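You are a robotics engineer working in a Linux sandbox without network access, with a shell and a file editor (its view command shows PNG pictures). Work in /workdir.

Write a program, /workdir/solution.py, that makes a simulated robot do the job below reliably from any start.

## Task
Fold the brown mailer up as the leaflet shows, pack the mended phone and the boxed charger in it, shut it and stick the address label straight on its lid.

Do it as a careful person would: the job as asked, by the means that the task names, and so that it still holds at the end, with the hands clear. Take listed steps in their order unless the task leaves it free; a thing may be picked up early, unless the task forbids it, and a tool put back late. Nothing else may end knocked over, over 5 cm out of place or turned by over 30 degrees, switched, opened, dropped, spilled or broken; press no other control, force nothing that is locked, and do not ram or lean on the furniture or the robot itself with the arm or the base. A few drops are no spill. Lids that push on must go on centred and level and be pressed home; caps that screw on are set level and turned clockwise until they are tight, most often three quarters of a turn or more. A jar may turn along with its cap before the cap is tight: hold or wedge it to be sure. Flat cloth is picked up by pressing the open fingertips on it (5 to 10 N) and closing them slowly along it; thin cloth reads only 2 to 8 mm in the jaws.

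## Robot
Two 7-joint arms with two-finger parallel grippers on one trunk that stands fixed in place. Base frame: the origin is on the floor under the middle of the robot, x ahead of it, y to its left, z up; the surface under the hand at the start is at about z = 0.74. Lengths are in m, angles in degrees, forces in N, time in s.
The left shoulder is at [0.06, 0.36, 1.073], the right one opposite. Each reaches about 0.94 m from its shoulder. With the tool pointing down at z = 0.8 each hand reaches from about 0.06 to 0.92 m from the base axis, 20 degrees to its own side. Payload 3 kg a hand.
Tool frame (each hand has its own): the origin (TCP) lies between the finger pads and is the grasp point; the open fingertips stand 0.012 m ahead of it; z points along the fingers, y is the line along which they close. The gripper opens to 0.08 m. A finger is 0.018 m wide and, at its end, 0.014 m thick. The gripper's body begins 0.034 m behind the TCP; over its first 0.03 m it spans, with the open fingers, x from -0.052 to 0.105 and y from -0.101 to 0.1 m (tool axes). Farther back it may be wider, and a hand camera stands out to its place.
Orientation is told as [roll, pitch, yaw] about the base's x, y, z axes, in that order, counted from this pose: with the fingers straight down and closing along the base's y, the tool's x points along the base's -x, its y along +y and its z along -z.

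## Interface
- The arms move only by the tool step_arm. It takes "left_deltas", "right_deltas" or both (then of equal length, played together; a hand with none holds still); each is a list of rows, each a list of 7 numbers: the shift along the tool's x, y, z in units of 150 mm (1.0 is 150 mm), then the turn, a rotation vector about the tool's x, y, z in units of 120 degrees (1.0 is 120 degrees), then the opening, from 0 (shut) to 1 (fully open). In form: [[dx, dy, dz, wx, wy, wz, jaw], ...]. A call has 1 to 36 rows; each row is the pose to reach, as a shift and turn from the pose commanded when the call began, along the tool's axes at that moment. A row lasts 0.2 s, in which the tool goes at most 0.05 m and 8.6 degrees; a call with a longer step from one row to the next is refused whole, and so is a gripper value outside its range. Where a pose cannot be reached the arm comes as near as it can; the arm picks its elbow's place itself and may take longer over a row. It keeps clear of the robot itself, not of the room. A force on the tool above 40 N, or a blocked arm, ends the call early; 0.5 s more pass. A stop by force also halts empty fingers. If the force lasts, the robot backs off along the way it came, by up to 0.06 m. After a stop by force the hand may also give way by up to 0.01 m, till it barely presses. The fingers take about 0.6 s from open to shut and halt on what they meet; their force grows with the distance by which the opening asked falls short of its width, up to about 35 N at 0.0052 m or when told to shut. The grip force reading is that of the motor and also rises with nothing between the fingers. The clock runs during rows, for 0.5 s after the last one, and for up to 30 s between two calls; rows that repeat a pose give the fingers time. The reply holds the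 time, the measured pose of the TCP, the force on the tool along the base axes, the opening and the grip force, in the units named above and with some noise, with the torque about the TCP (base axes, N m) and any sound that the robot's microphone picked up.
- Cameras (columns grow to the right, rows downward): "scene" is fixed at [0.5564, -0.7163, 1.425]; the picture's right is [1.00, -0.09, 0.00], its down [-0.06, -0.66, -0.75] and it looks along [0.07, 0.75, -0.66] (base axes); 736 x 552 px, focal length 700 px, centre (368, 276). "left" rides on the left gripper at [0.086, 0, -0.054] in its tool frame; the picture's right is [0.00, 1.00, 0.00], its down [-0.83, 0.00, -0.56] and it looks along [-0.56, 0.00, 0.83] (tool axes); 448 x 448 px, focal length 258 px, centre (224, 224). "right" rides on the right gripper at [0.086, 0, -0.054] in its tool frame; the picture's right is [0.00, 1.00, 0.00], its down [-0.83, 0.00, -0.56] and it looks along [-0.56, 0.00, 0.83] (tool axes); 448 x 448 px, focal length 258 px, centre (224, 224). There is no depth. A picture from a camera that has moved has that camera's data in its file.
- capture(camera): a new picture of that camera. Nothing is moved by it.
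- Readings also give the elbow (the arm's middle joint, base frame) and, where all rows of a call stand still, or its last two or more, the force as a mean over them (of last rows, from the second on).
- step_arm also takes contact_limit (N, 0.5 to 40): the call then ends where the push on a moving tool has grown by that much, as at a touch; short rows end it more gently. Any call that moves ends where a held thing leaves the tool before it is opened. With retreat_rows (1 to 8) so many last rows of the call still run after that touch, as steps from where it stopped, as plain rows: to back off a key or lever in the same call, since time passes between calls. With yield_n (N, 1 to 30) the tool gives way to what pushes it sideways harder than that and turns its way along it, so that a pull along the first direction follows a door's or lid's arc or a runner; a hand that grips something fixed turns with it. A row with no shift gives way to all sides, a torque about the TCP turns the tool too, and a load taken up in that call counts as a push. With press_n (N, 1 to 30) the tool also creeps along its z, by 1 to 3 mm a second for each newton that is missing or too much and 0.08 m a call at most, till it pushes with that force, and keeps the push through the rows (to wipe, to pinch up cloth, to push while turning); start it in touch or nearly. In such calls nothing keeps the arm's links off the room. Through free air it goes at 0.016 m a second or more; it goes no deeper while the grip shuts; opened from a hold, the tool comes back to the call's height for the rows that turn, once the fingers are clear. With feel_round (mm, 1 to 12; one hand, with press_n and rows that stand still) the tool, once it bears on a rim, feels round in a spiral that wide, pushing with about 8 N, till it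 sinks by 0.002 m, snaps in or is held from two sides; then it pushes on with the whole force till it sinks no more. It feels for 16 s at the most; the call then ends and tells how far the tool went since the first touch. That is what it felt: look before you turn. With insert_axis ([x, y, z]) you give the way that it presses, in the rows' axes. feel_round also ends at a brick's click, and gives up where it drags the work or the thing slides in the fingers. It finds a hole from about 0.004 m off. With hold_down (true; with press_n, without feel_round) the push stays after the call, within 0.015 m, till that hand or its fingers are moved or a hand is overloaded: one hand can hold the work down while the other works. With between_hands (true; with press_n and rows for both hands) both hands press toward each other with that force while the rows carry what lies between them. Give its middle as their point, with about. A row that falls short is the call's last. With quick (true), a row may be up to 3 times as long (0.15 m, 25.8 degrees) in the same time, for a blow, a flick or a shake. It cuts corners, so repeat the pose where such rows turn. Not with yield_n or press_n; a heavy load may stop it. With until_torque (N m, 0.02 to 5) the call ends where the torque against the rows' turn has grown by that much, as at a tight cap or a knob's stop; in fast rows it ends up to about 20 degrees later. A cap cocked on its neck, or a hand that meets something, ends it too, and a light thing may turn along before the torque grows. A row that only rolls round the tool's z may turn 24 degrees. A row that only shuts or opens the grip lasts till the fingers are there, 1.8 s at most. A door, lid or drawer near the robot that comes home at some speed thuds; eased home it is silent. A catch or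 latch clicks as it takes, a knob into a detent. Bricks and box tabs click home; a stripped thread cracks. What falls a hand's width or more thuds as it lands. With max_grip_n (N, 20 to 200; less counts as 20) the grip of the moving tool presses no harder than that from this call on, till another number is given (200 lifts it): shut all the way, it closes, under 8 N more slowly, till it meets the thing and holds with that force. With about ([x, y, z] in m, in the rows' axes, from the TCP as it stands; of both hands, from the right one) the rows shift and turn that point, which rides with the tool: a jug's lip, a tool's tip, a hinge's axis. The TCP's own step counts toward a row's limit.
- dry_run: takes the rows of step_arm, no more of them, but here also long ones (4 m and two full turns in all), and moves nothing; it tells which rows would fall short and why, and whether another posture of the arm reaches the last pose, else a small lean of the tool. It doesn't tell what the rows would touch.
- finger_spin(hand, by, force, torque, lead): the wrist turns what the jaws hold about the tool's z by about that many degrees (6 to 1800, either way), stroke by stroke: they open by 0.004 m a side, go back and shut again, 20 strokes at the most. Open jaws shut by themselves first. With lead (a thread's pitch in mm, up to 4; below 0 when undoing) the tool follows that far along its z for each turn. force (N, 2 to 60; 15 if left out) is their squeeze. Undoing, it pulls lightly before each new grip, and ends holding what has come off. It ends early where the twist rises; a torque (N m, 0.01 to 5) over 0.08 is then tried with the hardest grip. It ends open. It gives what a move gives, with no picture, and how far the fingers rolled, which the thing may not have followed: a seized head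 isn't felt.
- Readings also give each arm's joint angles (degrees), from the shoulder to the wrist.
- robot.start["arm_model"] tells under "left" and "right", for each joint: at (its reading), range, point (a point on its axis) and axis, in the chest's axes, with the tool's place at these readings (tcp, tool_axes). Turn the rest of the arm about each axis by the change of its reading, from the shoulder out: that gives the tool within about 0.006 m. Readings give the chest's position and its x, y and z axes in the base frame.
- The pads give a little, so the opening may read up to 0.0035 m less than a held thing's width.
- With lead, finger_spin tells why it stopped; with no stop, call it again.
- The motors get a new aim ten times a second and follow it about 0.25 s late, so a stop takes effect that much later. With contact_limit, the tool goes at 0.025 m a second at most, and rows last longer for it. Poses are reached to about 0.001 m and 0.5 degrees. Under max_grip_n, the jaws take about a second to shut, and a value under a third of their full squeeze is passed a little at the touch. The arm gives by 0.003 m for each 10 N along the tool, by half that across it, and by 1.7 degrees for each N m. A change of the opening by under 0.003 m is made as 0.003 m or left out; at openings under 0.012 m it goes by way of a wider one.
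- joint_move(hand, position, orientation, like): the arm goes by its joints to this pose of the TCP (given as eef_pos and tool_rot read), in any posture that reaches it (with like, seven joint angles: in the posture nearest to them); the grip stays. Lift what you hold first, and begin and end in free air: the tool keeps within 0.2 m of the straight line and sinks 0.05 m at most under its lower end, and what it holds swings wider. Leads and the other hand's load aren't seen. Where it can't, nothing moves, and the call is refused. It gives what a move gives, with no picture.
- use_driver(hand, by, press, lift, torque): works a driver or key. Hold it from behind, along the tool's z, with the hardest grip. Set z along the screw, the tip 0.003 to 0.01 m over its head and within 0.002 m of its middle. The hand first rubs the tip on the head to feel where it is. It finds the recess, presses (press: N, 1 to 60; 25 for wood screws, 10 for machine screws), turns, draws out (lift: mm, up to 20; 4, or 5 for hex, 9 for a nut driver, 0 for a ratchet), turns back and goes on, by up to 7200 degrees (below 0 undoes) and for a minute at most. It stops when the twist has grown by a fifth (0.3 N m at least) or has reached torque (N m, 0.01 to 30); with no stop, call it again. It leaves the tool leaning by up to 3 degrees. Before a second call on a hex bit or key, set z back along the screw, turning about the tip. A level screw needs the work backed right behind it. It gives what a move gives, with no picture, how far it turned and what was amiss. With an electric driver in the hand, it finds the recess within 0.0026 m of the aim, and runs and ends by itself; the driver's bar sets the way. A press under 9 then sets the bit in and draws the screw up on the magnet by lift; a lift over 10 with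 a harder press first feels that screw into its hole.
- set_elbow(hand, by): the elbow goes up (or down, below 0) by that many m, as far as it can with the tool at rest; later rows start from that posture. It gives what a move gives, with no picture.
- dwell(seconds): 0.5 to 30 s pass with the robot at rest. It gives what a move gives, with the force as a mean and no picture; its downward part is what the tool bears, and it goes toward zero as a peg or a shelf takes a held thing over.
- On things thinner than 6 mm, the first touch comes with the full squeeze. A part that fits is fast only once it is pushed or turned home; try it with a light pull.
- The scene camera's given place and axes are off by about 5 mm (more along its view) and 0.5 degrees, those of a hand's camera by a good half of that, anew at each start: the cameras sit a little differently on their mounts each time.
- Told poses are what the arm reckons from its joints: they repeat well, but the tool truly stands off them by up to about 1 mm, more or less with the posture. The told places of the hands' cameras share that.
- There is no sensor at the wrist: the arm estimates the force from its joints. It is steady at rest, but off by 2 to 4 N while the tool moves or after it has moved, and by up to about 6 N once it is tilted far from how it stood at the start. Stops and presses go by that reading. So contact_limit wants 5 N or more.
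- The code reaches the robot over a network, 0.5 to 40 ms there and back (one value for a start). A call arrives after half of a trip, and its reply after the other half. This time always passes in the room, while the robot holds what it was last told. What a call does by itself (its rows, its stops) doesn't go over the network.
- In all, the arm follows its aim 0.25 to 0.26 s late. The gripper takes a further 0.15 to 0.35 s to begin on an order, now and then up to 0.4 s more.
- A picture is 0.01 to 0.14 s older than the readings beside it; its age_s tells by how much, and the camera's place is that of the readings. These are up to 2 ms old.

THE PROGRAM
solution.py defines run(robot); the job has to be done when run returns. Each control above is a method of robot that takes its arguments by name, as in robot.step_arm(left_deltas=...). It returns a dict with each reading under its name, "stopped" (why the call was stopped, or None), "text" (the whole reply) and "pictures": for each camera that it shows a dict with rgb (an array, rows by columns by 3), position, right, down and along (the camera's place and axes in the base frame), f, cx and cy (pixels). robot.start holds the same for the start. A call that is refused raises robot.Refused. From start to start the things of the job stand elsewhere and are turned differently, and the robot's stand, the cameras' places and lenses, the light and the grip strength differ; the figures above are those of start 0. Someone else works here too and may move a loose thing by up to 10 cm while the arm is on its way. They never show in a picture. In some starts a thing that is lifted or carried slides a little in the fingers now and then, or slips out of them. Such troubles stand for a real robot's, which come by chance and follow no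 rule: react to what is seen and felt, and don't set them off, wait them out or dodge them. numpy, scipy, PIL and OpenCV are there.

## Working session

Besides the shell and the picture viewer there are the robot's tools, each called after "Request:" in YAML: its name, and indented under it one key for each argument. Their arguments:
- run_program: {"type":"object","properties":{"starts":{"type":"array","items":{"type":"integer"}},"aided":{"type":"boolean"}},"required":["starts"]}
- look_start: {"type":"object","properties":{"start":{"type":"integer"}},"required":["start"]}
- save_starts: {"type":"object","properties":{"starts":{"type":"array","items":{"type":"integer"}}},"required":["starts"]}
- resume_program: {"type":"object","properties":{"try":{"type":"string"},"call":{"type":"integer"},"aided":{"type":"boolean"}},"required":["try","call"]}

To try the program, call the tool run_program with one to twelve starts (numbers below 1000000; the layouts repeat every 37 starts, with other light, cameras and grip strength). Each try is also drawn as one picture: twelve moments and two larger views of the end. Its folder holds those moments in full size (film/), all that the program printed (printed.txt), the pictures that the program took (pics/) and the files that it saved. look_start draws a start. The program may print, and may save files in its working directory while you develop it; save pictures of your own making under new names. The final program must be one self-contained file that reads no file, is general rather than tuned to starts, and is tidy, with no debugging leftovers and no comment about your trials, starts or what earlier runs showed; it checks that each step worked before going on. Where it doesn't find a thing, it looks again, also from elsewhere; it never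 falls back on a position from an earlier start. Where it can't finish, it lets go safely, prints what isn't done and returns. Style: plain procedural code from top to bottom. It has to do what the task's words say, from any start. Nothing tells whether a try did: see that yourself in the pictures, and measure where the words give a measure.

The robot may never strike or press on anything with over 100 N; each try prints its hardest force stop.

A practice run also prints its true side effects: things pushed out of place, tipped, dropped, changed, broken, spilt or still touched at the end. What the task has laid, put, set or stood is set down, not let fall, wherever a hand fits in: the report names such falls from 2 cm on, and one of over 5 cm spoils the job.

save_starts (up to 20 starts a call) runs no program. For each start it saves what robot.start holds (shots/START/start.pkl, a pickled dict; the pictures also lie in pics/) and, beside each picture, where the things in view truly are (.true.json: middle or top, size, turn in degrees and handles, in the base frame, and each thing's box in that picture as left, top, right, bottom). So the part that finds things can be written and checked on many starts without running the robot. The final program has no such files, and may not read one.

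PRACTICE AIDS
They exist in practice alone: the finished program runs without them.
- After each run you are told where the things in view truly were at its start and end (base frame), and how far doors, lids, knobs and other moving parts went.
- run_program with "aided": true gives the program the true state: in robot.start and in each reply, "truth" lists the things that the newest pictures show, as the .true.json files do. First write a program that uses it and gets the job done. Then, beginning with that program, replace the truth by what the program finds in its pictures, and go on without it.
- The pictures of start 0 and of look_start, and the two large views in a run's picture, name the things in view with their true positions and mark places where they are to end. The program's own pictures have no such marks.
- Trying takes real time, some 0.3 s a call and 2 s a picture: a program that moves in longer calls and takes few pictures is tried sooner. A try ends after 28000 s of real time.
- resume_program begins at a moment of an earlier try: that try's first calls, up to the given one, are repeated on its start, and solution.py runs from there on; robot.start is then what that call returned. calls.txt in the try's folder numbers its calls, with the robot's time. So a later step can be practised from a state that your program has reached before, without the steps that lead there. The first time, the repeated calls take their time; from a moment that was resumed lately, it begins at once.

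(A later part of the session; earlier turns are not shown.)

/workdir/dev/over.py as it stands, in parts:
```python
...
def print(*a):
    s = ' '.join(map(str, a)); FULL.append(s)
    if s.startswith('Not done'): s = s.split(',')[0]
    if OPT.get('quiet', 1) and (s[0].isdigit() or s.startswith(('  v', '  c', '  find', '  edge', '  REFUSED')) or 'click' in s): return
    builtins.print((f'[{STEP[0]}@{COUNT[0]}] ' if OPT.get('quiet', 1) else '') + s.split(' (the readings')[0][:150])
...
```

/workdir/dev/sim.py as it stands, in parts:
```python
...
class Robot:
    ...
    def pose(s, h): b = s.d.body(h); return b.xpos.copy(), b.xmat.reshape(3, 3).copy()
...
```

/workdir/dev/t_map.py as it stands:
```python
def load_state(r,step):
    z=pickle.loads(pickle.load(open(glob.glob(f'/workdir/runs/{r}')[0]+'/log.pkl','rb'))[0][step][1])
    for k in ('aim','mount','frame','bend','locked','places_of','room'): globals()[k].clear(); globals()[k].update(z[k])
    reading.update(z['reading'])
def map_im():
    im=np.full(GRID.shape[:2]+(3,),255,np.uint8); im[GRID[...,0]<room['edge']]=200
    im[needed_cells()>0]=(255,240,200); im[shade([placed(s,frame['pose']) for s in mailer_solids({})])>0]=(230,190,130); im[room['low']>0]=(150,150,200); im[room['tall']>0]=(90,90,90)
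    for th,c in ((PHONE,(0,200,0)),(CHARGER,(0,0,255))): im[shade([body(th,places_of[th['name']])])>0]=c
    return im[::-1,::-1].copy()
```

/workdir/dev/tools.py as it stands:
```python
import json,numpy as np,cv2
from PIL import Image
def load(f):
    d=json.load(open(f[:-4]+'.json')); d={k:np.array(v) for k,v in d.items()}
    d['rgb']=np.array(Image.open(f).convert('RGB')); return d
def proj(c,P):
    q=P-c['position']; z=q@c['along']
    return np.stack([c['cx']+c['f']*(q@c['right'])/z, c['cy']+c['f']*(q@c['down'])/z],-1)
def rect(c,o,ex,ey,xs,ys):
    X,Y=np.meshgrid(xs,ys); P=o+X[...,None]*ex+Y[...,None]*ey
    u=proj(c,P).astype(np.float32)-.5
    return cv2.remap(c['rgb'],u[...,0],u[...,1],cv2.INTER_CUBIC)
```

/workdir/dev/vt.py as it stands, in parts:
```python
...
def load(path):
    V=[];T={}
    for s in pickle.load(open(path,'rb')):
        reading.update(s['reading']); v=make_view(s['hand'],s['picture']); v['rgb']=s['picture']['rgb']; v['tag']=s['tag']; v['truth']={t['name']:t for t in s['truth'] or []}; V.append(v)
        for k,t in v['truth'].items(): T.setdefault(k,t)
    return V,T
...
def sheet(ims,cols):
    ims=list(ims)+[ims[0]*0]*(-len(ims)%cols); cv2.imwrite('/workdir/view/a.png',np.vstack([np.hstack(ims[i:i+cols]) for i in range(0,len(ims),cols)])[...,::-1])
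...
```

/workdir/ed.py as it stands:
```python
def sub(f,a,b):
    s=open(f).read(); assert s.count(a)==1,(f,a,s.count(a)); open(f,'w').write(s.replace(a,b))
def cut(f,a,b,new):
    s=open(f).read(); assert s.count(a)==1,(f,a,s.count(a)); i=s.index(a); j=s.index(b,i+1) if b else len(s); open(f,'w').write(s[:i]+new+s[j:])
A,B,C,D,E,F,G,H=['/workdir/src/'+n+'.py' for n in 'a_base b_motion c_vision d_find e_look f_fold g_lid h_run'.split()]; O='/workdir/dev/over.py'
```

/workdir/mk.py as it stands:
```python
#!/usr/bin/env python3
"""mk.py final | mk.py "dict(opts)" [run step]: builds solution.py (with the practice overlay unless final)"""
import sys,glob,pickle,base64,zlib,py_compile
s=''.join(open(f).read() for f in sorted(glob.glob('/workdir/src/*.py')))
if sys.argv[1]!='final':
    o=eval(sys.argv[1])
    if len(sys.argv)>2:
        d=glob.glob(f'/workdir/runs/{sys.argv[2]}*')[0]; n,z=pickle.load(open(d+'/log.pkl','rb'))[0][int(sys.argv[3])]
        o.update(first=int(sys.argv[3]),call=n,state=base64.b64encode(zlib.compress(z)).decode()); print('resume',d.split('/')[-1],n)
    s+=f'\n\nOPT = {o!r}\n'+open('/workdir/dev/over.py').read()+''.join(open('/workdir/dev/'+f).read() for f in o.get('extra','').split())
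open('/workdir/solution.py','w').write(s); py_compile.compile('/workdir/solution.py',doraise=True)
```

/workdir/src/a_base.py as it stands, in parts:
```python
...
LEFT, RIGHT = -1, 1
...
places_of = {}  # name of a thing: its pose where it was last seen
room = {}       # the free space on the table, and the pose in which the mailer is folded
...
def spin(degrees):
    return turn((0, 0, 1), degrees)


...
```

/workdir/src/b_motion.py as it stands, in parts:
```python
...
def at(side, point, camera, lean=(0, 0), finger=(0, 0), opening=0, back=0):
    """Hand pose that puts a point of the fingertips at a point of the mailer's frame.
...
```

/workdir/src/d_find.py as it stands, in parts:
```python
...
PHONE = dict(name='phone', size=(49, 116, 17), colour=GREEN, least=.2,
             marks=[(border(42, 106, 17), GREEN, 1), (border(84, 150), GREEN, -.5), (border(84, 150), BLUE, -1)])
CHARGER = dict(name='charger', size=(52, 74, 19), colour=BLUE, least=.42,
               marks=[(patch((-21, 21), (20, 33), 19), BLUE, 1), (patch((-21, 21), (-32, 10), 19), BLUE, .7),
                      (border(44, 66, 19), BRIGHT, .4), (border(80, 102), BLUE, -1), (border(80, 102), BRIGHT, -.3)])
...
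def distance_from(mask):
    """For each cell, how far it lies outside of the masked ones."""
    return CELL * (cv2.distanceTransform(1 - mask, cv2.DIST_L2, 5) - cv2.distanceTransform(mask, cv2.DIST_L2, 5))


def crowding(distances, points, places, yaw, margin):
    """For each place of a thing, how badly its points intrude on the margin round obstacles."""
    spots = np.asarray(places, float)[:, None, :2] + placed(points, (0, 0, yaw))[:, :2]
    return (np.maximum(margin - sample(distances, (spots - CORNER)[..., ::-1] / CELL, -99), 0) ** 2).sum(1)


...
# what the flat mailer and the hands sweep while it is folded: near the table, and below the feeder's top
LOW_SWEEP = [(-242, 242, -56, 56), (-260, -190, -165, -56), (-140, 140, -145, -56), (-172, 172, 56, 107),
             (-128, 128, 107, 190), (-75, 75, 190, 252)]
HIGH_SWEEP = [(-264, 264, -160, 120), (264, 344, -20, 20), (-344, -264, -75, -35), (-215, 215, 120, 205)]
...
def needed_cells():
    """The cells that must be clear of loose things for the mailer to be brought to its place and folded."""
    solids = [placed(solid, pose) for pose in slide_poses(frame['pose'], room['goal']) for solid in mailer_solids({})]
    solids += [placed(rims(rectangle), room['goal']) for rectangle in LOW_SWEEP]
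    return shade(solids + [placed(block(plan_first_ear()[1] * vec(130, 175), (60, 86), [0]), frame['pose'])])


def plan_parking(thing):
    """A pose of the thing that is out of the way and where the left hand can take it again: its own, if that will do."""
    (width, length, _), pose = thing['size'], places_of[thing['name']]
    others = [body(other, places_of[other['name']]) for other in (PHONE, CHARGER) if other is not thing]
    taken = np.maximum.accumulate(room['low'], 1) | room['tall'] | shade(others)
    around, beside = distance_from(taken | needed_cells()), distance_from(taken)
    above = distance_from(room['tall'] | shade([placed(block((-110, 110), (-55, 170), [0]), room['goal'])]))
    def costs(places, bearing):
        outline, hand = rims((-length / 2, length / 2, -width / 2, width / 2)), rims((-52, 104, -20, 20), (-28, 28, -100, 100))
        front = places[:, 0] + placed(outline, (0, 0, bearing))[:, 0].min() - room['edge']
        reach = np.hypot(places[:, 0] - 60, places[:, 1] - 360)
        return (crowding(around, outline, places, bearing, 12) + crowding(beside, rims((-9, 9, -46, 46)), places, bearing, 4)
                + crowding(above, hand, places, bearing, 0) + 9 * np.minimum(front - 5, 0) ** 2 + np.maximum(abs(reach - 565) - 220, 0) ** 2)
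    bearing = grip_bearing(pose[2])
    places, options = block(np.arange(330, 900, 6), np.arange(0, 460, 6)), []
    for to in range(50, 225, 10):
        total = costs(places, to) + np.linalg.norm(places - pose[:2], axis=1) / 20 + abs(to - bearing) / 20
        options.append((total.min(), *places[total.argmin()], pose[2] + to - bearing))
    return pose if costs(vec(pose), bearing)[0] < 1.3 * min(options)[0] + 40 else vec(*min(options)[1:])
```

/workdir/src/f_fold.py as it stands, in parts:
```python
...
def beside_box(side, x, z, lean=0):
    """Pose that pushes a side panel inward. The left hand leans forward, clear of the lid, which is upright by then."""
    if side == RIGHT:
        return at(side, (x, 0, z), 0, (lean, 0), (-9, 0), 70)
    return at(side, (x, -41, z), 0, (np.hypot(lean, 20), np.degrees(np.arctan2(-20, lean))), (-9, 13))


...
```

```bash
cd /workdir && cat dev/over.py dev/vt.py; ls; nproc
```

```text
# ======== practice overlay
import pickle, base64, zlib, time
np.set_printoptions(precision=1, suppress=True, linewidth=200)
import builtins
FULL = []
def print(*a):
    s = ' '.join(map(str, a)); FULL.append(s)
    if s.startswith('Not done'): s = s.split(',')[0]
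    if OPT.get('quiet', 1) and (s[0].isdigit() or s.startswith(('  v', '  c', '  find', '  edge', '  REFUSED')) or 'click' in s): return
    builtins.print((f'[{STEP[0]}@{COUNT[0]}] ' if OPT.get('quiet', 1) else '') + s.split(' (the readings')[0][:150])
TRUTH = {}; LOG = []; CALLS = []; COUNT = [OPT.get('call', 0)]; STEP = [-1]; T0 = time.time()
class Counted:
    def __init__(s, r): s.r = r; s.start = r.start; s.Refused = r.Refused
    def __getattr__(s, k):
        f = getattr(s.r, k)
        def g(**kw):
            COUNT[0] += 1
            try: out = f(**kw)
            except s.Refused as why: print('  REFUSED', k, kw.get('hand'), str(why)[:90]); raise
            for l in out.get('text', '').split('\n'):
                if 'heard' in l or 'out of reach' in l: print('  @%d' % COUNT[0], l[:170])
            if k != 'capture': CALLS.append((COUNT[0], k, {a: b for a, b in out.items() if a not in ('pictures', 'truth')}))
            if out.get('stopped') and 'as much as was asked' not in out['stopped'] and frame:
                for h in NAME:
                    print(f"  STOP@{COUNT[0]} {NAME[h][0]} tcp[{I(local(vec(*out[NAME[h] + '_eef_pos']) * 1000))}] F[{I(vec(*out[NAME[h] + '_wrist_force']) @ frame['axes'])}] q[{I(out[NAME[h] + '_joint angles'])}]")
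                if OPT.get('strict'):
                    for c in ('scene', 'left', 'right'): s.r.capture(camera=c)
                    COUNT[0] += 3
            if k == 'capture':
                TRUTH.update({t['name']: t for t in out.get('truth') or []})
                LOG.append(dict(n=COUNT[0], step=STEP[0], cam=kw['camera'], truth=out.get('truth'), frame=frame.get('pose'), bend=dict(bend), locked=set(locked), mount=dict(mount), reading={a: b for a, b in reading.items() if a not in ('pictures', 'truth', 'arm_model', 'text')}))
            return out
        return g
def tname(p): return 'brown mailer ' + {'tuck': 'tuck flap'}.get(p, p) if isinstance(p, str) else f"brown mailer {NAME[p[1]]} {p[0].replace('wing', 'lid wing')}"
def sname(p): return (p[0] + p.split()[-1][:2] if ' ' in p else p[:2]) if isinstance(p, str) else NAME[p[1]][0] + sname(p[0])
def tpose(n): t = TRUTH.get(n); return None if t is None else vec(t['centre'][0] * 1000, t['centre'][1] * 1000, t['yaw'])
def I(v): return ','.join(f'{x:.0f}' for x in v)
LAST = {}
_measure = measure_mailer
def measure_mailer(views, changed=()):
    ok = _measure(views, changed); t = tpose('brown mailer'); s = ''
    if t is not None:
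        e = frame['pose'] - t; e[2] = wrap(e[2])
        if abs(e).max() > 1.3 or not ok: s += f' ERR{e.round(1)}' + ('' if ok else ' LOST')
        if TRUTH['brown mailer']['tilt'] > 1: s += f" tilt{TRUTH['brown mailer']['tilt']}"
    for p in PANELS:
        a = TRUTH.get(tname(p), {}).get('now')
        if a is None: continue
        if abs(a - bend.get(p, 0)) > 7: s += f' {sname(p)}={a:.0f}({bend.get(p, 0):.0f})'
        elif abs(a - LAST.get(p, 0)) > 4: s += f' {sname(p)}={a:.0f}'
        else: continue
        LAST[p] = a
    if s: print('  ' + ('c' if len(views) == 1 else 'v') + s)
    TRUTH.clear(); return ok
_find = find
def find(views, thing, around, span):
    p = _find(views, thing, around, span); t = tpose({'phone': 'mended phone', 'charger': 'boxed charger', 'label': 'address label', 'mat': 'parts rest'}[thing['name']])
    if p is None: print('  NOT FOUND', thing['name'], t)
    elif t is not None:
        e = p - t; e[2] = wrap(e[2], 180)
        if abs(e).max() > (8 if thing is MAT else 2.5): print('  find', thing['name'], 'ERR', e)
    return p
def state(tag='', cams=('right', 'left')):
    TRUTH.clear()
    for c in cams: robot.capture(camera=c)
    t = tpose('brown mailer'); A = ' '.join(f"{sname(p)}={TRUTH[tname(p)]['now']:.1f}" for p in PANELS if tname(p) in TRUTH and sname(p) in OPT.get('show', '').split())
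    F = ' '.join(f"{NAME[h][0].upper()}[{I(vec(*reading[NAME[h] + '_wrist_force']) @ frame['axes'])}]g{gap(h):.0f}" for h in NAME)
    print('   ', tag, A, '' if t is None else f"d={I(local(vec(*t[:2], 740))[:2])},{wrap(t[2] - frame['pose'][2]):.0f} t{TRUTH['brown mailer']['tilt']}", F); TRUTH.clear()
_move = move
def move(ways, **o):
    import inspect as ins
    try: return _move(ways, **o)
    finally:
        fs = [f for f in ins.stack(0)[1:5] if f.function not in ('go', 'both', 'jaws')]
        if fs and fs[0].function in OPT.get('trace', '').split(): state(f'{fs[0].function[:7]}:{fs[0].lineno}', OPT.get('cams', ('right', 'left')))
SAVED = ('aim', 'mount', 'frame', 'bend', 'locked', 'places_of', 'room'); STATES = {}
_achieve = achieve
def achieve(what, step, *a):
    STEP[0] += 1
    if STEP[0] < OPT.get('first', 0) or STEP[0] in OPT.get('skip', ()): return
    if STEP[0] > OPT.get('last', 99): raise Trouble('end')
    if STEP[0] == OPT.get('first', 0) and 'state' in OPT:
        z = pickle.loads(zlib.decompress(base64.b64decode(OPT['state'])))
        for k in SAVED: globals()[k].clear(); globals()[k].update(z[k])
        reading.update(z['reading']); LAST.update(bend)
    STATES[STEP[0]] = COUNT[0], pickle.dumps({**{k: globals()[k] for k in SAVED}, 'reading': {a: b for a, b in reading.items() if a not in ('pictures', 'truth', 'arm_model')}})
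    print(f'{STEP[0]}@{COUNT[0]} {what}')
    try: _achieve(what, step, *a)
    finally:
        pickle.dump((STATES, LOG, CALLS), open('log.pkl', 'wb'))
    if step is survey: print('  edge', room['edge'], 'goal', room['goal'], 'err', wrap(frame['pose'] - tpose('brown mailer')) if 'brown mailer' in TRUTH else '')
_withdraw = withdraw; FAILS = [0]
def withdraw():
    FAILS[0] += 1
    if FAILS[0] >= OPT.get('strict', 99):
        print('   T', ' '.join(f"{sname(p)}={t['now']:.0f}" for t in sum([robot.capture(camera=c).get('truth') or [] for c in ('scene',)], []) for p in PANELS if tname(p) == t['name'] and abs(t['now']) > 2))
        for c in ('left', 'right'): robot.capture(camera=c)
        raise Trouble('strict')
    _withdraw()
_run = run
def run(r):
    try: _run(Counted(r))
    finally: print(f'real {time.time() - T0:.0f} s'); open('full.txt', 'w').write('\n'.join(FULL))
"""offline vision tests"""
import pickle,sys,time,glob
for f in ('a_base','b_motion','c_vision','d_find','e_look'): exec(compile(open(f'/workdir/src/{f}.py').read(),f,'exec'))
np.set_printoptions(precision=2,suppress=True,linewidth=200)
def measured(hand):
    return np.array(reading[NAME[hand] + '_eef_pos']) * 1000, Rotation.from_euler('xyz', reading[NAME[hand] + '_tool_rot'], degrees=True).as_matrix() @ DOWN
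def gap(hand): return reading[NAME[hand] + '_finger_gap'] * 1000
for h in NAME: mount[h]=np.zeros(6)
def load(path):
    V=[];T={}
    for s in pickle.load(open(path,'rb')):
        reading.update(s['reading']); v=make_view(s['hand'],s['picture']); v['rgb']=s['picture']['rgb']; v['tag']=s['tag']; v['truth']={t['name']:t for t in s['truth'] or []}; V.append(v)
        for k,t in v['truth'].items(): T.setdefault(k,t)
    return V,T
def run_views(name,keep=lambda l:True):
    import json
    d=glob.glob(f'/workdir/runs/{name}')[0]; L=pickle.load(open(d+'/log.pkl','rb'))[1]; V=[]
    F=[f for f in sorted(glob.glob(d+'/pics/*.png'),key=lambda f:int(f.split('/')[-1].split('_')[0])) if '/000_' not in f and 'scene' not in f]
    for l,f in zip([l for l in L if l['cam']!='scene'],F):
        assert l['cam'] in f,(l['cam'],f)
        if not keep(l): continue
        p=json.load(open(f[:-3]+'json')); p['rgb']=cv2.imread(f)[...,::-1].copy(); reading.update(l['reading'])
        v=make_view(LEFT if l['cam']=='left' else RIGHT,p); v.update(rgb=p['rgb'],log=l,truth={t['name']:t for t in l['truth'] or []}); V.append(v)
    return V
def restore(v):
    l=v['log']; mount.update(l['mount']); bend.clear(); bend.update(l['bend']); locked.clear(); locked.update(l['locked']); reading.update(l['reading'])
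    if l['frame'] is not None: set_frame(l['frame'])
def start_views(n):
    sys.path.insert(0,'/workdir/dev'); from maps import things
    S=pickle.load(open(f'/workdir/shots/{n}/start.pkl','rb')); reading.update(S); V=[make_view(h,S['pictures'][NAME[h]]) for h in NAME]
    for v in V: v['rgb']=S['pictures'][NAME[v['hand']]]['rgb']
    return V,things(n)
def tp(t): return vec(t['centre'][0]*1000,t['centre'][1]*1000,t['yaw'])
def draw(v,outl,k=1,col=(0,255,255)):
    im=cv2.resize(v['rgb'],None,fx=k,fy=k,interpolation=cv2.INTER_CUBIC); hd=cv2.resize(v['hidden'],None,fx=k,fy=k)>0; im[hd]=im[hd]*.6+(80,0,0)
    for o in outl: cv2.polylines(im,[cv2.convexHull(np.int32(((o+.5)*k-.5)*16))],1,col,1,cv2.LINE_AA,4)
    return im
def sheet(ims,cols):
    ims=list(ims)+[ims[0]*0]*(-len(ims)%cols); cv2.imwrite('/workdir/view/a.png',np.vstack([np.hstack(ims[i:i+cols]) for i in range(0,len(ims),cols)])[...,::-1])
if __name__=='__main__': exec(sys.argv[1])
src/ complete draft written. ./mk.py "dict(last=5,trace='kink',show='fwa')" [run step] builds with overlay dev/over.py (resume: prints call number); ./mk.py final = clean build.
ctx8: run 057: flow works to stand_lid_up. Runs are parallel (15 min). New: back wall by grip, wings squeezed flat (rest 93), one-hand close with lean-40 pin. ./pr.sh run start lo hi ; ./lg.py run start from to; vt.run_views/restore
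__pycache__
dev
ed.py
lg.py
mk.py
mk.sh
mont.py
pics
pr.sh
runs
shots
solution.py
src
start0
view
2
```

```bash
cd /workdir && python3 - <<'P'
import pickle,glob,collections
seen=collections.Counter()
ex={}
for d in sorted(glob.glob('runs/05[5-8]*')):
    try: S,L,C=pickle.load(open(d+'/log.pkl','rb'))
    except Exception as e: continue
    for n,k,r in C:
        s=r.get('stopped')
        if s:
            import re
            key=re.sub(r'[\d.]+','N',s)[:80]; seen[key]+=1; ex[key]=(d,n,s,r['text'][:600])
for k,v in seen.items(): print(v,ex[k],'\n')
P
ls runs | tail -20
```

```text
73 ('runs/058_start7', 503, "stopped in row 13 (left hand): the force on the tool changed by as much as was asked; the commanded pose now lies on the row's line, as far along as the tool got", 'clock: 888.6\nleft_eef_pos: [0.5976, 0.0936, 0.7705]\nleft_tool_rot: [0.0, 0.0, -1.8]\nleft_wrist_force: [-1.4, 0.8, 1.3]\nleft_ft_torque: [0.01, -0.08, 0.14]\nleft_finger_gap: 0.0511\nleft_finger_force: 21.2\nleft_joint angles: [-21.8, 54.3, 49.6, 110.0, -59.3, 46.0, 60.4]\nleft_elbow: [0.351, 0.4081, 1.214]\nright_eef_pos: [0.5902, -0.3099, 1.1216]\nright_tool_rot: [0.1, 9.8, 90.1]\nright_wrist_force: [-0.1, -0.3, 0.2]\nright_ft_torque: [0.2, 0.0, 0.01]\nright_finger_gap: 0.08\nright_finger_force: 0.1\nright_joint angles: [-74.1, 46.5, 104.9, 111.3, -52.0, 92.2, -48.5]\nright_elbow: [0.196, -0.545, 1.3062]\n') 

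1 ('runs/056_start2', 270, 'stopped (right hand): the force on the tool passed its limit at 40 N (the readings are from after the stop); the commanded pose is now the measured one', 'clock: 436.9\nleft_eef_pos: [0.5069, 0.1194, 0.8001]\nleft_tool_rot: [-1.6, -28.6, 0.9]\nleft_wrist_force: [-1.8, -0.3, 2.9]\nleft_ft_torque: [-0.01, -0.13, -0.01]\nleft_finger_gap: 0.0801\nleft_finger_force: 0.0\nleft_joint angles: [-42.2, 51.5, 64.9, 137.9, -115.6, 48.1, 109.0]\nleft_elbow: [0.3098, 0.4851, 1.242]\nright_eef_pos: [0.4496, -0.0708, 0.9106]\nright_tool_rot: [-1.8, -10.6, 87.2]\nright_wrist_force: [0.2, -0.1, 0.4]\nright_ft_torque: [-0.07, 0.06, -0.18]\nright_finger_gap: 0.0798\nright_finger_force: 0.0\nright_joint angles: [-53.9, 48.3, 85.2, 140.2, -62.9, 45.8, -10.9]\nright_elbow: [0.2681, -') 

46 ('runs/058_start7', 422, "stopped in row 13 (right hand): the force on the tool changed by as much as was asked; the commanded pose now lies on the row's line, as far along as the tool got", 'clock: 731.2\nleft_eef_pos: [0.5841, 0.2328, 1.0317]\nleft_tool_rot: [0.1, -3.7, -57.7]\nleft_wrist_force: [-0.4, 0.0, -0.1]\nleft_ft_torque: [-0.13, -0.21, 0.01]\nleft_finger_gap: 0.08\nleft_finger_force: 0.1\nleft_joint angles: [-70.5, 50.0, 96.9, 121.8, -51.4, 71.3, -9.3]\nleft_elbow: [0.2159, 0.5552, 1.2841]\nright_eef_pos: [0.5683, -0.0394, 0.815]\nright_tool_rot: [0.6, -20.0, -0.9]\nright_wrist_force: [-1.0, 0.9, 0.1]\nright_ft_torque: [0.3, -0.12, 0.04]\nright_finger_gap: 0.08\nright_finger_force: 0.1\nright_joint angles: [-28.0, 57.6, 63.7, 118.9, -94.2, 51.5, 92.4]\nright_elbow: [0.3479, -0.4288, 1.2') 

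1 ('runs/057_start2', 510, 'stopped in row 6 (right hand): the force on the tool passed its limit at 45 N (the readings are from after the stop); the commanded pose is now the measured one', 'clock: 862.5\nleft_eef_pos: [0.46, 0.0904, 0.8133]\nleft_tool_rot: [0.2, -9.9, -82.2]\nleft_wrist_force: [-3.8, 1.8, 2.2]\nleft_ft_torque: [-0.1, -0.29, -0.09]\nleft_finger_gap: 0.0\nleft_finger_force: 14.2\nleft_joint angles: [-51.0, 69.8, 74.3, 136.6, -87.0, 54.9, 0.0]\nleft_elbow: [0.3129, 0.5469, 1.1609]\nright_eef_pos: [0.4549, -0.0534, 0.8991]\nright_tool_rot: [-2.5, -0.4, 90.3]\nright_wrist_force: [-1.2, 2.3, 4.0]\nright_ft_torque: [-0.12, -0.26, -0.05]\nright_finger_gap: 0.0798\nright_finger_force: 0.0\nright_joint angles: [-43.1, 46.8, 81.7, 133.8, -62.6, 55.8, -10.6]\nright_elbow: [0.29, -0.4631, 1.') 

1 ('runs/057_start7', 156, 'stopped in row 14 (left hand): the force on the tool passed its limit at 40 N (the readings are from after the stop); the commanded pose is now the measured one', 'clock: 281.5\nleft_eef_pos: [0.6996, 0.1258, 0.7578]\nleft_tool_rot: [0.1, -22.0, -86.1]\nleft_wrist_force: [-0.1, 0.7, 2.8]\nleft_ft_torque: [0.08, 0.14, -0.04]\nleft_finger_gap: 0.0798\nleft_finger_force: 0.1\nleft_joint angles: [-31.2, 71.2, 54.3, 95.9, -51.0, 37.4, -47.8]\nleft_elbow: [0.364, 0.4661, 1.129]\nright_eef_pos: [0.5702, 0.0525, 0.7779]\nright_tool_rot: [-0.6, -0.4, 94.0]\nright_wrist_force: [-1.1, -0.3, 8.6]\nright_ft_torque: [0.07, -0.18, -0.01]\nright_finger_gap: 0.0\nright_finger_force: 14.7\nright_joint angles: [-11.0, 68.9, 60.6, 96.6, -70.0, 59.7, -19.2]\nright_elbow: [0.3768, -0.3481, 1') 

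1 ('runs/058_start0', 320, 'stopped in row 4 (right hand): the held thing left the tool; the commanded pose is now the measured one', 'clock: 547.7\nleft_eef_pos: [0.5721, 0.1422, 0.8028]\nleft_tool_rot: [0.1, -28.0, -0.9]\nleft_wrist_force: [2.7, 0.2, 0.4]\nleft_mean force: [2.67, -0.08, 3.63]\nleft_ft_torque: [-0.04, 0.28, -0.04]\nleft_finger_gap: 0.08\nleft_finger_force: 0.0\nleft_joint angles: [-50.3, 69.4, 70.8, 130.9, -117.8, 59.0, 91.1]\nleft_elbow: [0.3149, 0.5451, 1.159]\nright_eef_pos: [0.5391, -0.0777, 0.7725]\nright_tool_rot: [0.3, -0.1, -0.9]\nright_wrist_force: [0.1, -1.0, 0.4]\nright_mean force: [-0.33, -5.19, 12.08]\nright_ft_torque: [0.23, 0.01, -0.06]\nright_finger_gap: 0.0116\nright_finger_force: 4.9\nright_joint angles: [-') 

1 ('runs/058_start7', 521, 'stopped in row 1 (left hand): the held thing left the tool; the commanded pose is now the measured one', 'clock: 911.4\nleft_eef_pos: [0.5753, 0.3685, 0.7909]\nleft_tool_rot: [-0.1, 0.0, -10.7]\nleft_wrist_force: [0.0, 1.8, -0.1]\nleft_ft_torque: [-0.27, -0.14, 0.07]\nleft_finger_gap: 0.0066\nleft_finger_force: 0.0\nleft_joint angles: [-68.4, 56.2, 64.1, 126.9, -73.1, 51.3, 33.9]\nleft_elbow: [0.233, 0.5961, 1.219]\nright_eef_pos: [0.5906, -0.3097, 1.1216]\nright_tool_rot: [-0.2, 10.0, 90.1]\nright_wrist_force: [0.2, -0.5, 0.0]\nright_ft_torque: [0.21, -0.12, -0.08]\nright_finger_gap: 0.08\nright_finger_force: 0.0\nright_joint angles: [-73.9, 47.0, 105.2, 111.3, -52.7, 92.6, -48.2]\nright_elbow: [0.1969, -0.546, ') 

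050_start2
051_start2
052_start2
053_start2
054_start1
054_start15
054_start28
054_start8
055_start2
056_start2
057_start0
057_start2
057_start28
057_start7
058_start0
058_start11
058_start19
058_start2
058_start28
058_start7
```

```bash
cd /workdir && ls dev; cat dev/maps.py | head -40; python3 dev/vt.py "
V,T=start_views(1)
for k,t in T.items():
    if 'brown mailer ' not in k: print(k,{a:t[a] for a in t if a in('centre','size','yaw')})"
```

```text
arm.py
core.py
dbg.py
e1.py
e2.py
e3.py
e4.py
e5.py
e6.py
fold.py
kin.py
label.py
lib0.py
lid.py
maps.py
near.py
over.py
play.py
sim.py
states
survey.py
t0.py
t_find.py
t_hand.py
t_map.py
t_meas.py
tools.py
vt.py
x.py
x2.py
import sys,json,numpy as np,cv2; sys.path.insert(0,'/workdir/dev')
from tools import *; from sim import PAN
def things(n):
    T={}
    for c in ('scene','left','right'):
        for t in json.load(open(f'/workdir/shots/{n}/pics/000_{c}.true.json'))['things']: T[t['name']]=t
    return T
if __name__=='__main__':
  out=[];k=.0036
  ys=np.arange(.62,-.62,-k); xs=np.arange(1.1,.28,-k)
  for n in range(int(sys.argv[1]),int(sys.argv[2])):
    im=np.zeros((len(xs),len(ys),3),np.uint8)
    for c in ('left','right','scene'):
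        C=load(f'/workdir/shots/{n}/pics/000_{c}.png')
        if c!='scene': C['rgb'][290:]=0
        a=rect(C,np.array([0,0,.74]),np.array([0,1.,0]),np.array([1.,0,0]),ys,xs); m=(a.sum(2)>0)&((im.sum(2)==0)); im[m]=a[m]
    im=im[...,::-1].copy(); px=lambda P:np.int32(np.c_[(.62-P[:,1])/k,(1.1-P[:,0])/k])
    for nm,t in things(n).items():
        if 'size' not in t or 'centre' not in t: continue
        a=np.radians(t['yaw']);R=np.array([[np.cos(a),-np.sin(a)],[np.sin(a),np.cos(a)]])
        if nm=='brown mailer':
            for p in PAN.values():
                for q in p[4]: cv2.polylines(im,[px(np.array(q)@R.T/1000+t['centre'][:2])],1,(255,255,255))
        else: cv2.polylines(im,[px(np.array([(1,1),(1,-1),(-1,-1),(-1,1)])*t['size'][:2]/2@R.T+t['centre'][:2])],1,(0,255,0) if nm[:4] in('mend','boxe') else (0,255,255) if 'label' in nm else (255,0,255))
    cv2.putText(im,str(n),(3,15),0,.6,(0,0,255),2); out.append(im)
  out+=[out[0]*0]*(-len(out)%5); cv2.imwrite('/workdir/view/a.png',np.vstack([np.hstack(out[i:i+5]) for i in range(0,len(out),5)]))
brown mailer {'centre': [0.56, 0.035, 0.741], 'size': [0.181, 0.103, 0.003], 'yaw': -138.0}
mended phone {'centre': [0.604, 0.222, 0.748], 'size': [0.05, 0.118, 0.017], 'yaw': -102.0}
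boxed charger {'centre': [0.828, 0.197, 0.749], 'size': [0.052, 0.074, 0.019], 'yaw': 37.0}
address label {'centre': [0.502, -0.303, 0.815], 'size': [0.058, 0.076, 0.0], 'yaw': -93.0}
label feeder {'centre': [0.547, -0.306, 0.777], 'size': [0.12, 0.118, 0.075], 'yaw': -93.0}
earpiece {'centre': [0.585, 0.37, 0.754], 'size': [0.014, 0.007, 0.005], 'yaw': -90.0}
```

```bash
cd /workdir && python3 dev/vt.py "
exec(open('dev/t_map.py').read())
ims=[]
for s in (0,2,7,11,19,28):
    load_state(f'058_start{s}',1); out=f'{s} goal {room[\"goal\"]} edge {room[\"edge\"]:.0f} ear {plan_first_ear()}'
    for th in (PHONE,CHARGER):
        if in_the_way(th,10):
            places_of[th['name']]=plan_parking(th); out+=' moved'
        p=places_of[th['name']]; out+=f' {th[\"name\"]} {((p[:2]-room[\"goal\"][:2])@spin(room[\"goal\"][2])[:2,:2]).round()} {in_the_way(th,-3)}'
    print(out); ims.append(map_im())
sheet(ims,3)"
```

```text
0 goal [540.   5. -90.] edge 402 ear (-1, -1, -90) moved phone [-223.  210.] False moved charger [-301.  -24.] False
2 goal [495. -20. -90.] edge 354 ear (1, 1, -90) moved phone [-260.   93.] False moved charger [-170.  219.] False
7 goal [590.  85. -90.] edge 450 ear (1, -1, 90) moved phone [-287.   22.] False moved charger [-263.  142.] False
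11 goal [640. -50. -90.] edge 502 ear (1, 1, -90) moved phone [-224.  146.] False moved charger [-296. -100.] False
19 goal [ 490. -115.  -82.] edge 302 ear (-1, -1, -90) moved phone [-293.   -5.] False charger [-199.  187.] False
28 goal [540.  10. -86.] edge 350 ear (1, -1, 90) moved phone [-196.  230.] False moved charger [-222.  292.] False
```

View /workdir/view/a.png

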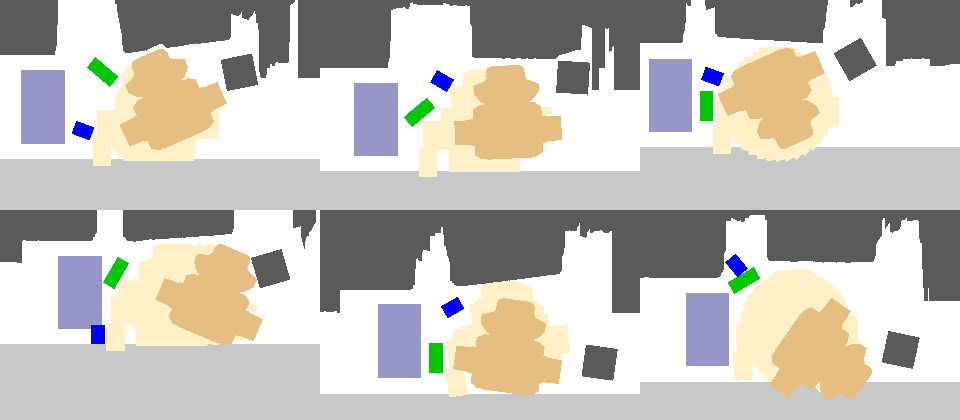

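```bash
cd /workdir && python3 - <<'P'
from ed import *
sub(D,'''        costs = (crowding(around, outline, places, bearing, 14) + 4 * crowding(beside, FINGERS, places, bearing, 8)
                 + crowding(above, HAND, places, bearing, 2) + 9 * np.minimum(front - 12, 0) ** 2 + overreach(LEFT, places) ** 2
''','''        costs = (crowding(around, outline, places, bearing, 14) + 20 * crowding(beside, np.r_[outline, FINGERS], places, bearing, 6)
                 + crowding(above, HAND, places, bearing, 2) + 20 * np.minimum(front - 10, 0) ** 2 + overreach(LEFT, places) ** 2 / 4
''')
sub(D,"around, beside = distance_from(taken | needed_cells()), distance_from(taken)","around, beside = distance_from(needed_cells()), distance_from(taken)")
P
python3 dev/vt.py "
exec(open('dev/t_map.py').read())
ims=[]
for s in (0,2,7,11,19,28):
    load_state(f'058_start{s}',1); out=f'{s}'
    for th in (PHONE,CHARGER):
        if in_the_way(th,10):
            places_of[th['name']]=plan_parking(th); out+=' moved'
        p=places_of[th['name']]; out+=f' {th[\"name\"]} {((p[:2]-room[\"goal\"][:2])@spin(room[\"goal\"][2])[:2,:2]).round()} {in_the_way(th,-3)} {in_the_way(th,5)} r{np.hypot(p[0]-60,p[1]-360):.0f}'
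    print(out); ims.append(map_im())
sheet(ims,3)"
```

```text
0 moved phone [-223.  210.] False False r703 moved charger [-301.  -24.] False False r459
2 moved phone [-260.   93.] False False r541 moved charger [-170.  219.] False False r687
7 moved phone [-293.   16.] False False r546 moved charger [-263.  130.] False False r660
11 moved phone [-224.  146.] False False r749 moved charger [-254.  236.] False False r831
19 moved phone [-299.  -10.] False False r419 charger [-199.  187.] False False r640
28 moved phone [-196.  230.] False False r710 moved charger [-197.  308.] False False r785
```

View /workdir/view/a.png

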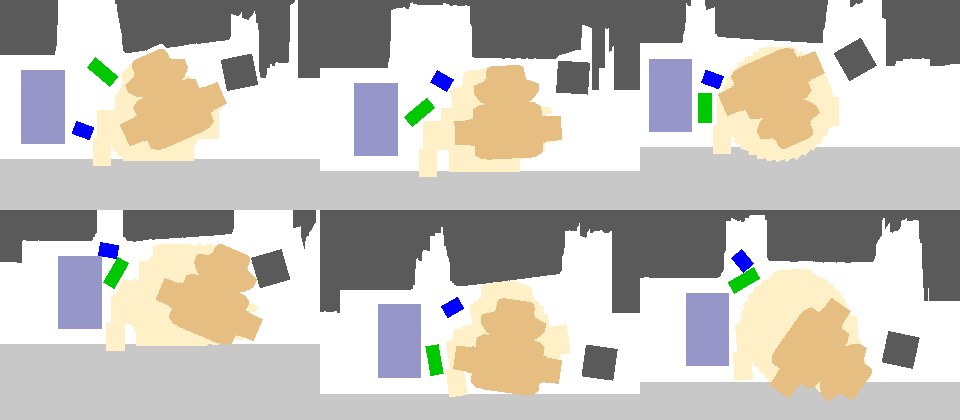

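```bash
cd /workdir && python3 - <<'P'
from ed import *
sub(D,"overreach(LEFT, places) ** 2 / 4\n                 + np.linalg.norm(places - pose[:2], axis=1) / 20 + abs(swing) / 20)","overreach(LEFT, places) ** 2\n                 + np.linalg.norm(places - pose[:2], axis=1) / 20 + abs(swing) / 20 - np.minimum(places[:, 1], 300) / 2)")
P
cat > /tmp/pk.py <<'P'
exec(open('dev/t_map.py').read())
ims=[]
for s in STARTS:
    load_state(s,1); out=f'{s}'
    for th in (PHONE,CHARGER):
        if in_the_way(th,10):
            places_of[th['name']]=plan_parking(th); out+=' moved'
        p=places_of[th['name']]; out+=f' {th["name"]} {((p[:2]-room["goal"][:2])@spin(room["goal"][2])[:2,:2]).round()} {in_the_way(th,-3):d}{in_the_way(th,5):d} r{np.hypot(p[0]-60,p[1]-360):.0f}'
    print(out); ims.append(map_im())
sheet(ims,3)
P
cp /tmp/pk.py dev/t_park.py; python3 dev/vt.py "STARTS=[f'058_start{s}' for s in (0,2,7,11,19,28)]; exec(open('dev/t_park.py').read())"
```

```text
058_start0 moved phone [-295.  210.] 00 r693 moved charger [-301.  -24.] 00 r459
058_start2 moved phone [-320.  243.] 00 r681 moved charger [-302.  159.] 00 r599
058_start7 moved phone [-293.   16.] 00 r546 moved charger [-263.  130.] 00 r660
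058_start11 moved phone [-224.  146.] 00 r749 moved charger [-170.  -94.] 11 r542
058_start19 moved phone [-294.  243.] 00 r648 charger [-199.  187.] 00 r640
058_start28 moved phone [-240.  215.] 00 r685 moved charger [-152.  263.] 00 r754
```

View /workdir/view/a.png

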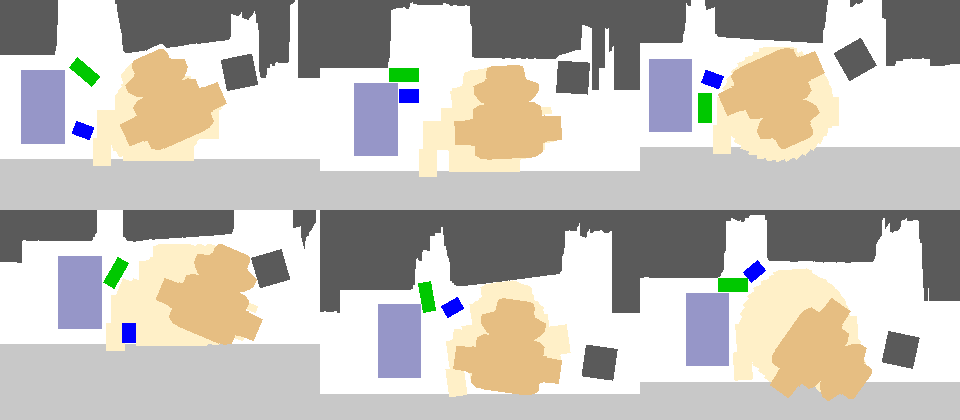

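```bash
cd /workdir && python3 - <<'P'
import cv2,numpy as np
ims=[cv2.resize(cv2.imread(f'shots/{n}/pics/000_scene.png'),None,fx=.55,fy=.55,interpolation=cv2.INTER_AREA) for n in (11,34,6,7,9,24,32,33,1)]
cv2.imwrite('view/a.png',np.vstack([np.hstack(ims[i:i+3]) for i in (0,3,6)]))
P
python3 dev/vt.py "
for n in range(37):
    V,T=start_views(n); m=T.get('parts rest'); print(n, m and (round(m['centre'][0]*1000),round(m['centre'][1]*1000),m['yaw']),end='; ')"
```

```text
0 None; 1 None; 2 None; 3 None; 4 None; 5 None; 6 (660, 365, -90.0); 7 None; 8 None; 9 (660, 365, -90.0); 10 (560, 465, -90.0); 11 None; 12 None; 13 (560, 365, -90.0); 14 None; 15 None; 16 None; 17 None; 18 None; 19 None; 20 None; 21 None; 22 None; 23 None; 24 None; 25 None; 26 None; 27 None; 28 None; 29 None; 30 (560, 315, -90.0); 31 (610, 365, -90.0); 32 None; 33 (660, 315, -90.0); 34 None; 35 (560, 415, -90.0); 36 None; 
```

View /workdir/view/a.png

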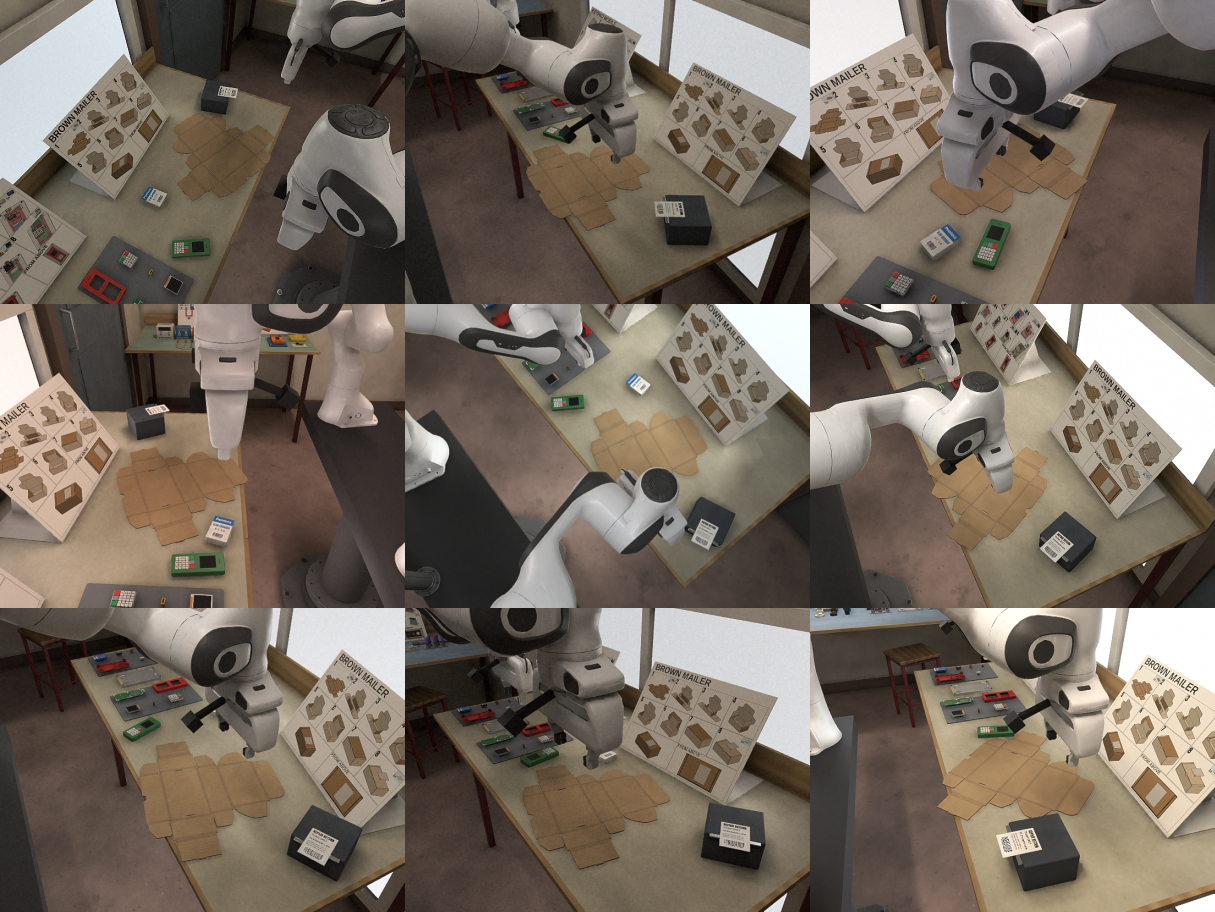

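```bash
cd /workdir && python3 - <<'P'
from ed import *
sub(F,"    return at(side, (x, -41, z), 0, (np.hypot(lean, 20), np.degrees(np.arctan2(-20, lean))), (-9, 13))","    forward = np.interp(z, (8, 28), (11, 20))\n    return at(side, (x, -41, z), 0, (np.hypot(lean, forward), np.degrees(np.arctan2(-forward, lean))), (-9, 13))")
sub(D,"LOW_SWEEP = [(-242, 242, -56, 56), (-260, -190, -165, -56), (-140, 140, -145, -56), (-172, 172, 56, 107),\n             (-128, 128, 107, 190), (-75, 75, 190, 252)]","LOW_SWEEP = [(-242, 242, -56, 56), (-140, 140, -145, -56), (-172, 172, 56, 107), (-128, 128, 107, 190), (-75, 75, 190, 252)]")
sub(D,"costs = (crowding(around, outline, places, bearing, 14) + 20 * crowding(beside, np.r_[outline, FINGERS], places, bearing, 6)\n","costs = (crowding(around, outline, places, bearing, 14) + 10 * crowding(around, outline, places, bearing, 4)\n                 + 20 * crowding(beside, np.r_[outline, FINGERS], places, bearing, 6)\n")
sub(D,"np.minimum(places[:, 1], 300) / 2)","np.minimum(places[:, 1], 300) / 8)")
P
python3 dev/vt.py "STARTS=[f'058_start{s}' for s in (0,2,7,11,19,28)]; exec(open('dev/t_park.py').read())"; ./mk.py "dict(strict=3)"
```

```text
058_start0 moved phone [-295.  210.] 00 r693 moved charger [-301.  -24.] 00 r459
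058_start2 moved phone [-290.   51.] 00 r494 moved charger [-296.  177.] 00 r618
058_start7 phone [-292.  -19.] 00 r511 moved charger [-287.   94.] 00 r624
058_start11 moved phone [-224.  146.] 00 r749 moved charger [-236. -100.] 00 r511
058_start19 moved phone [-299.  -10.] 00 r419 charger [-199.  187.] 00 r640
058_start28 moved phone [-240.  215.] 00 r685 moved charger [-245. -121.] 00 r360
```

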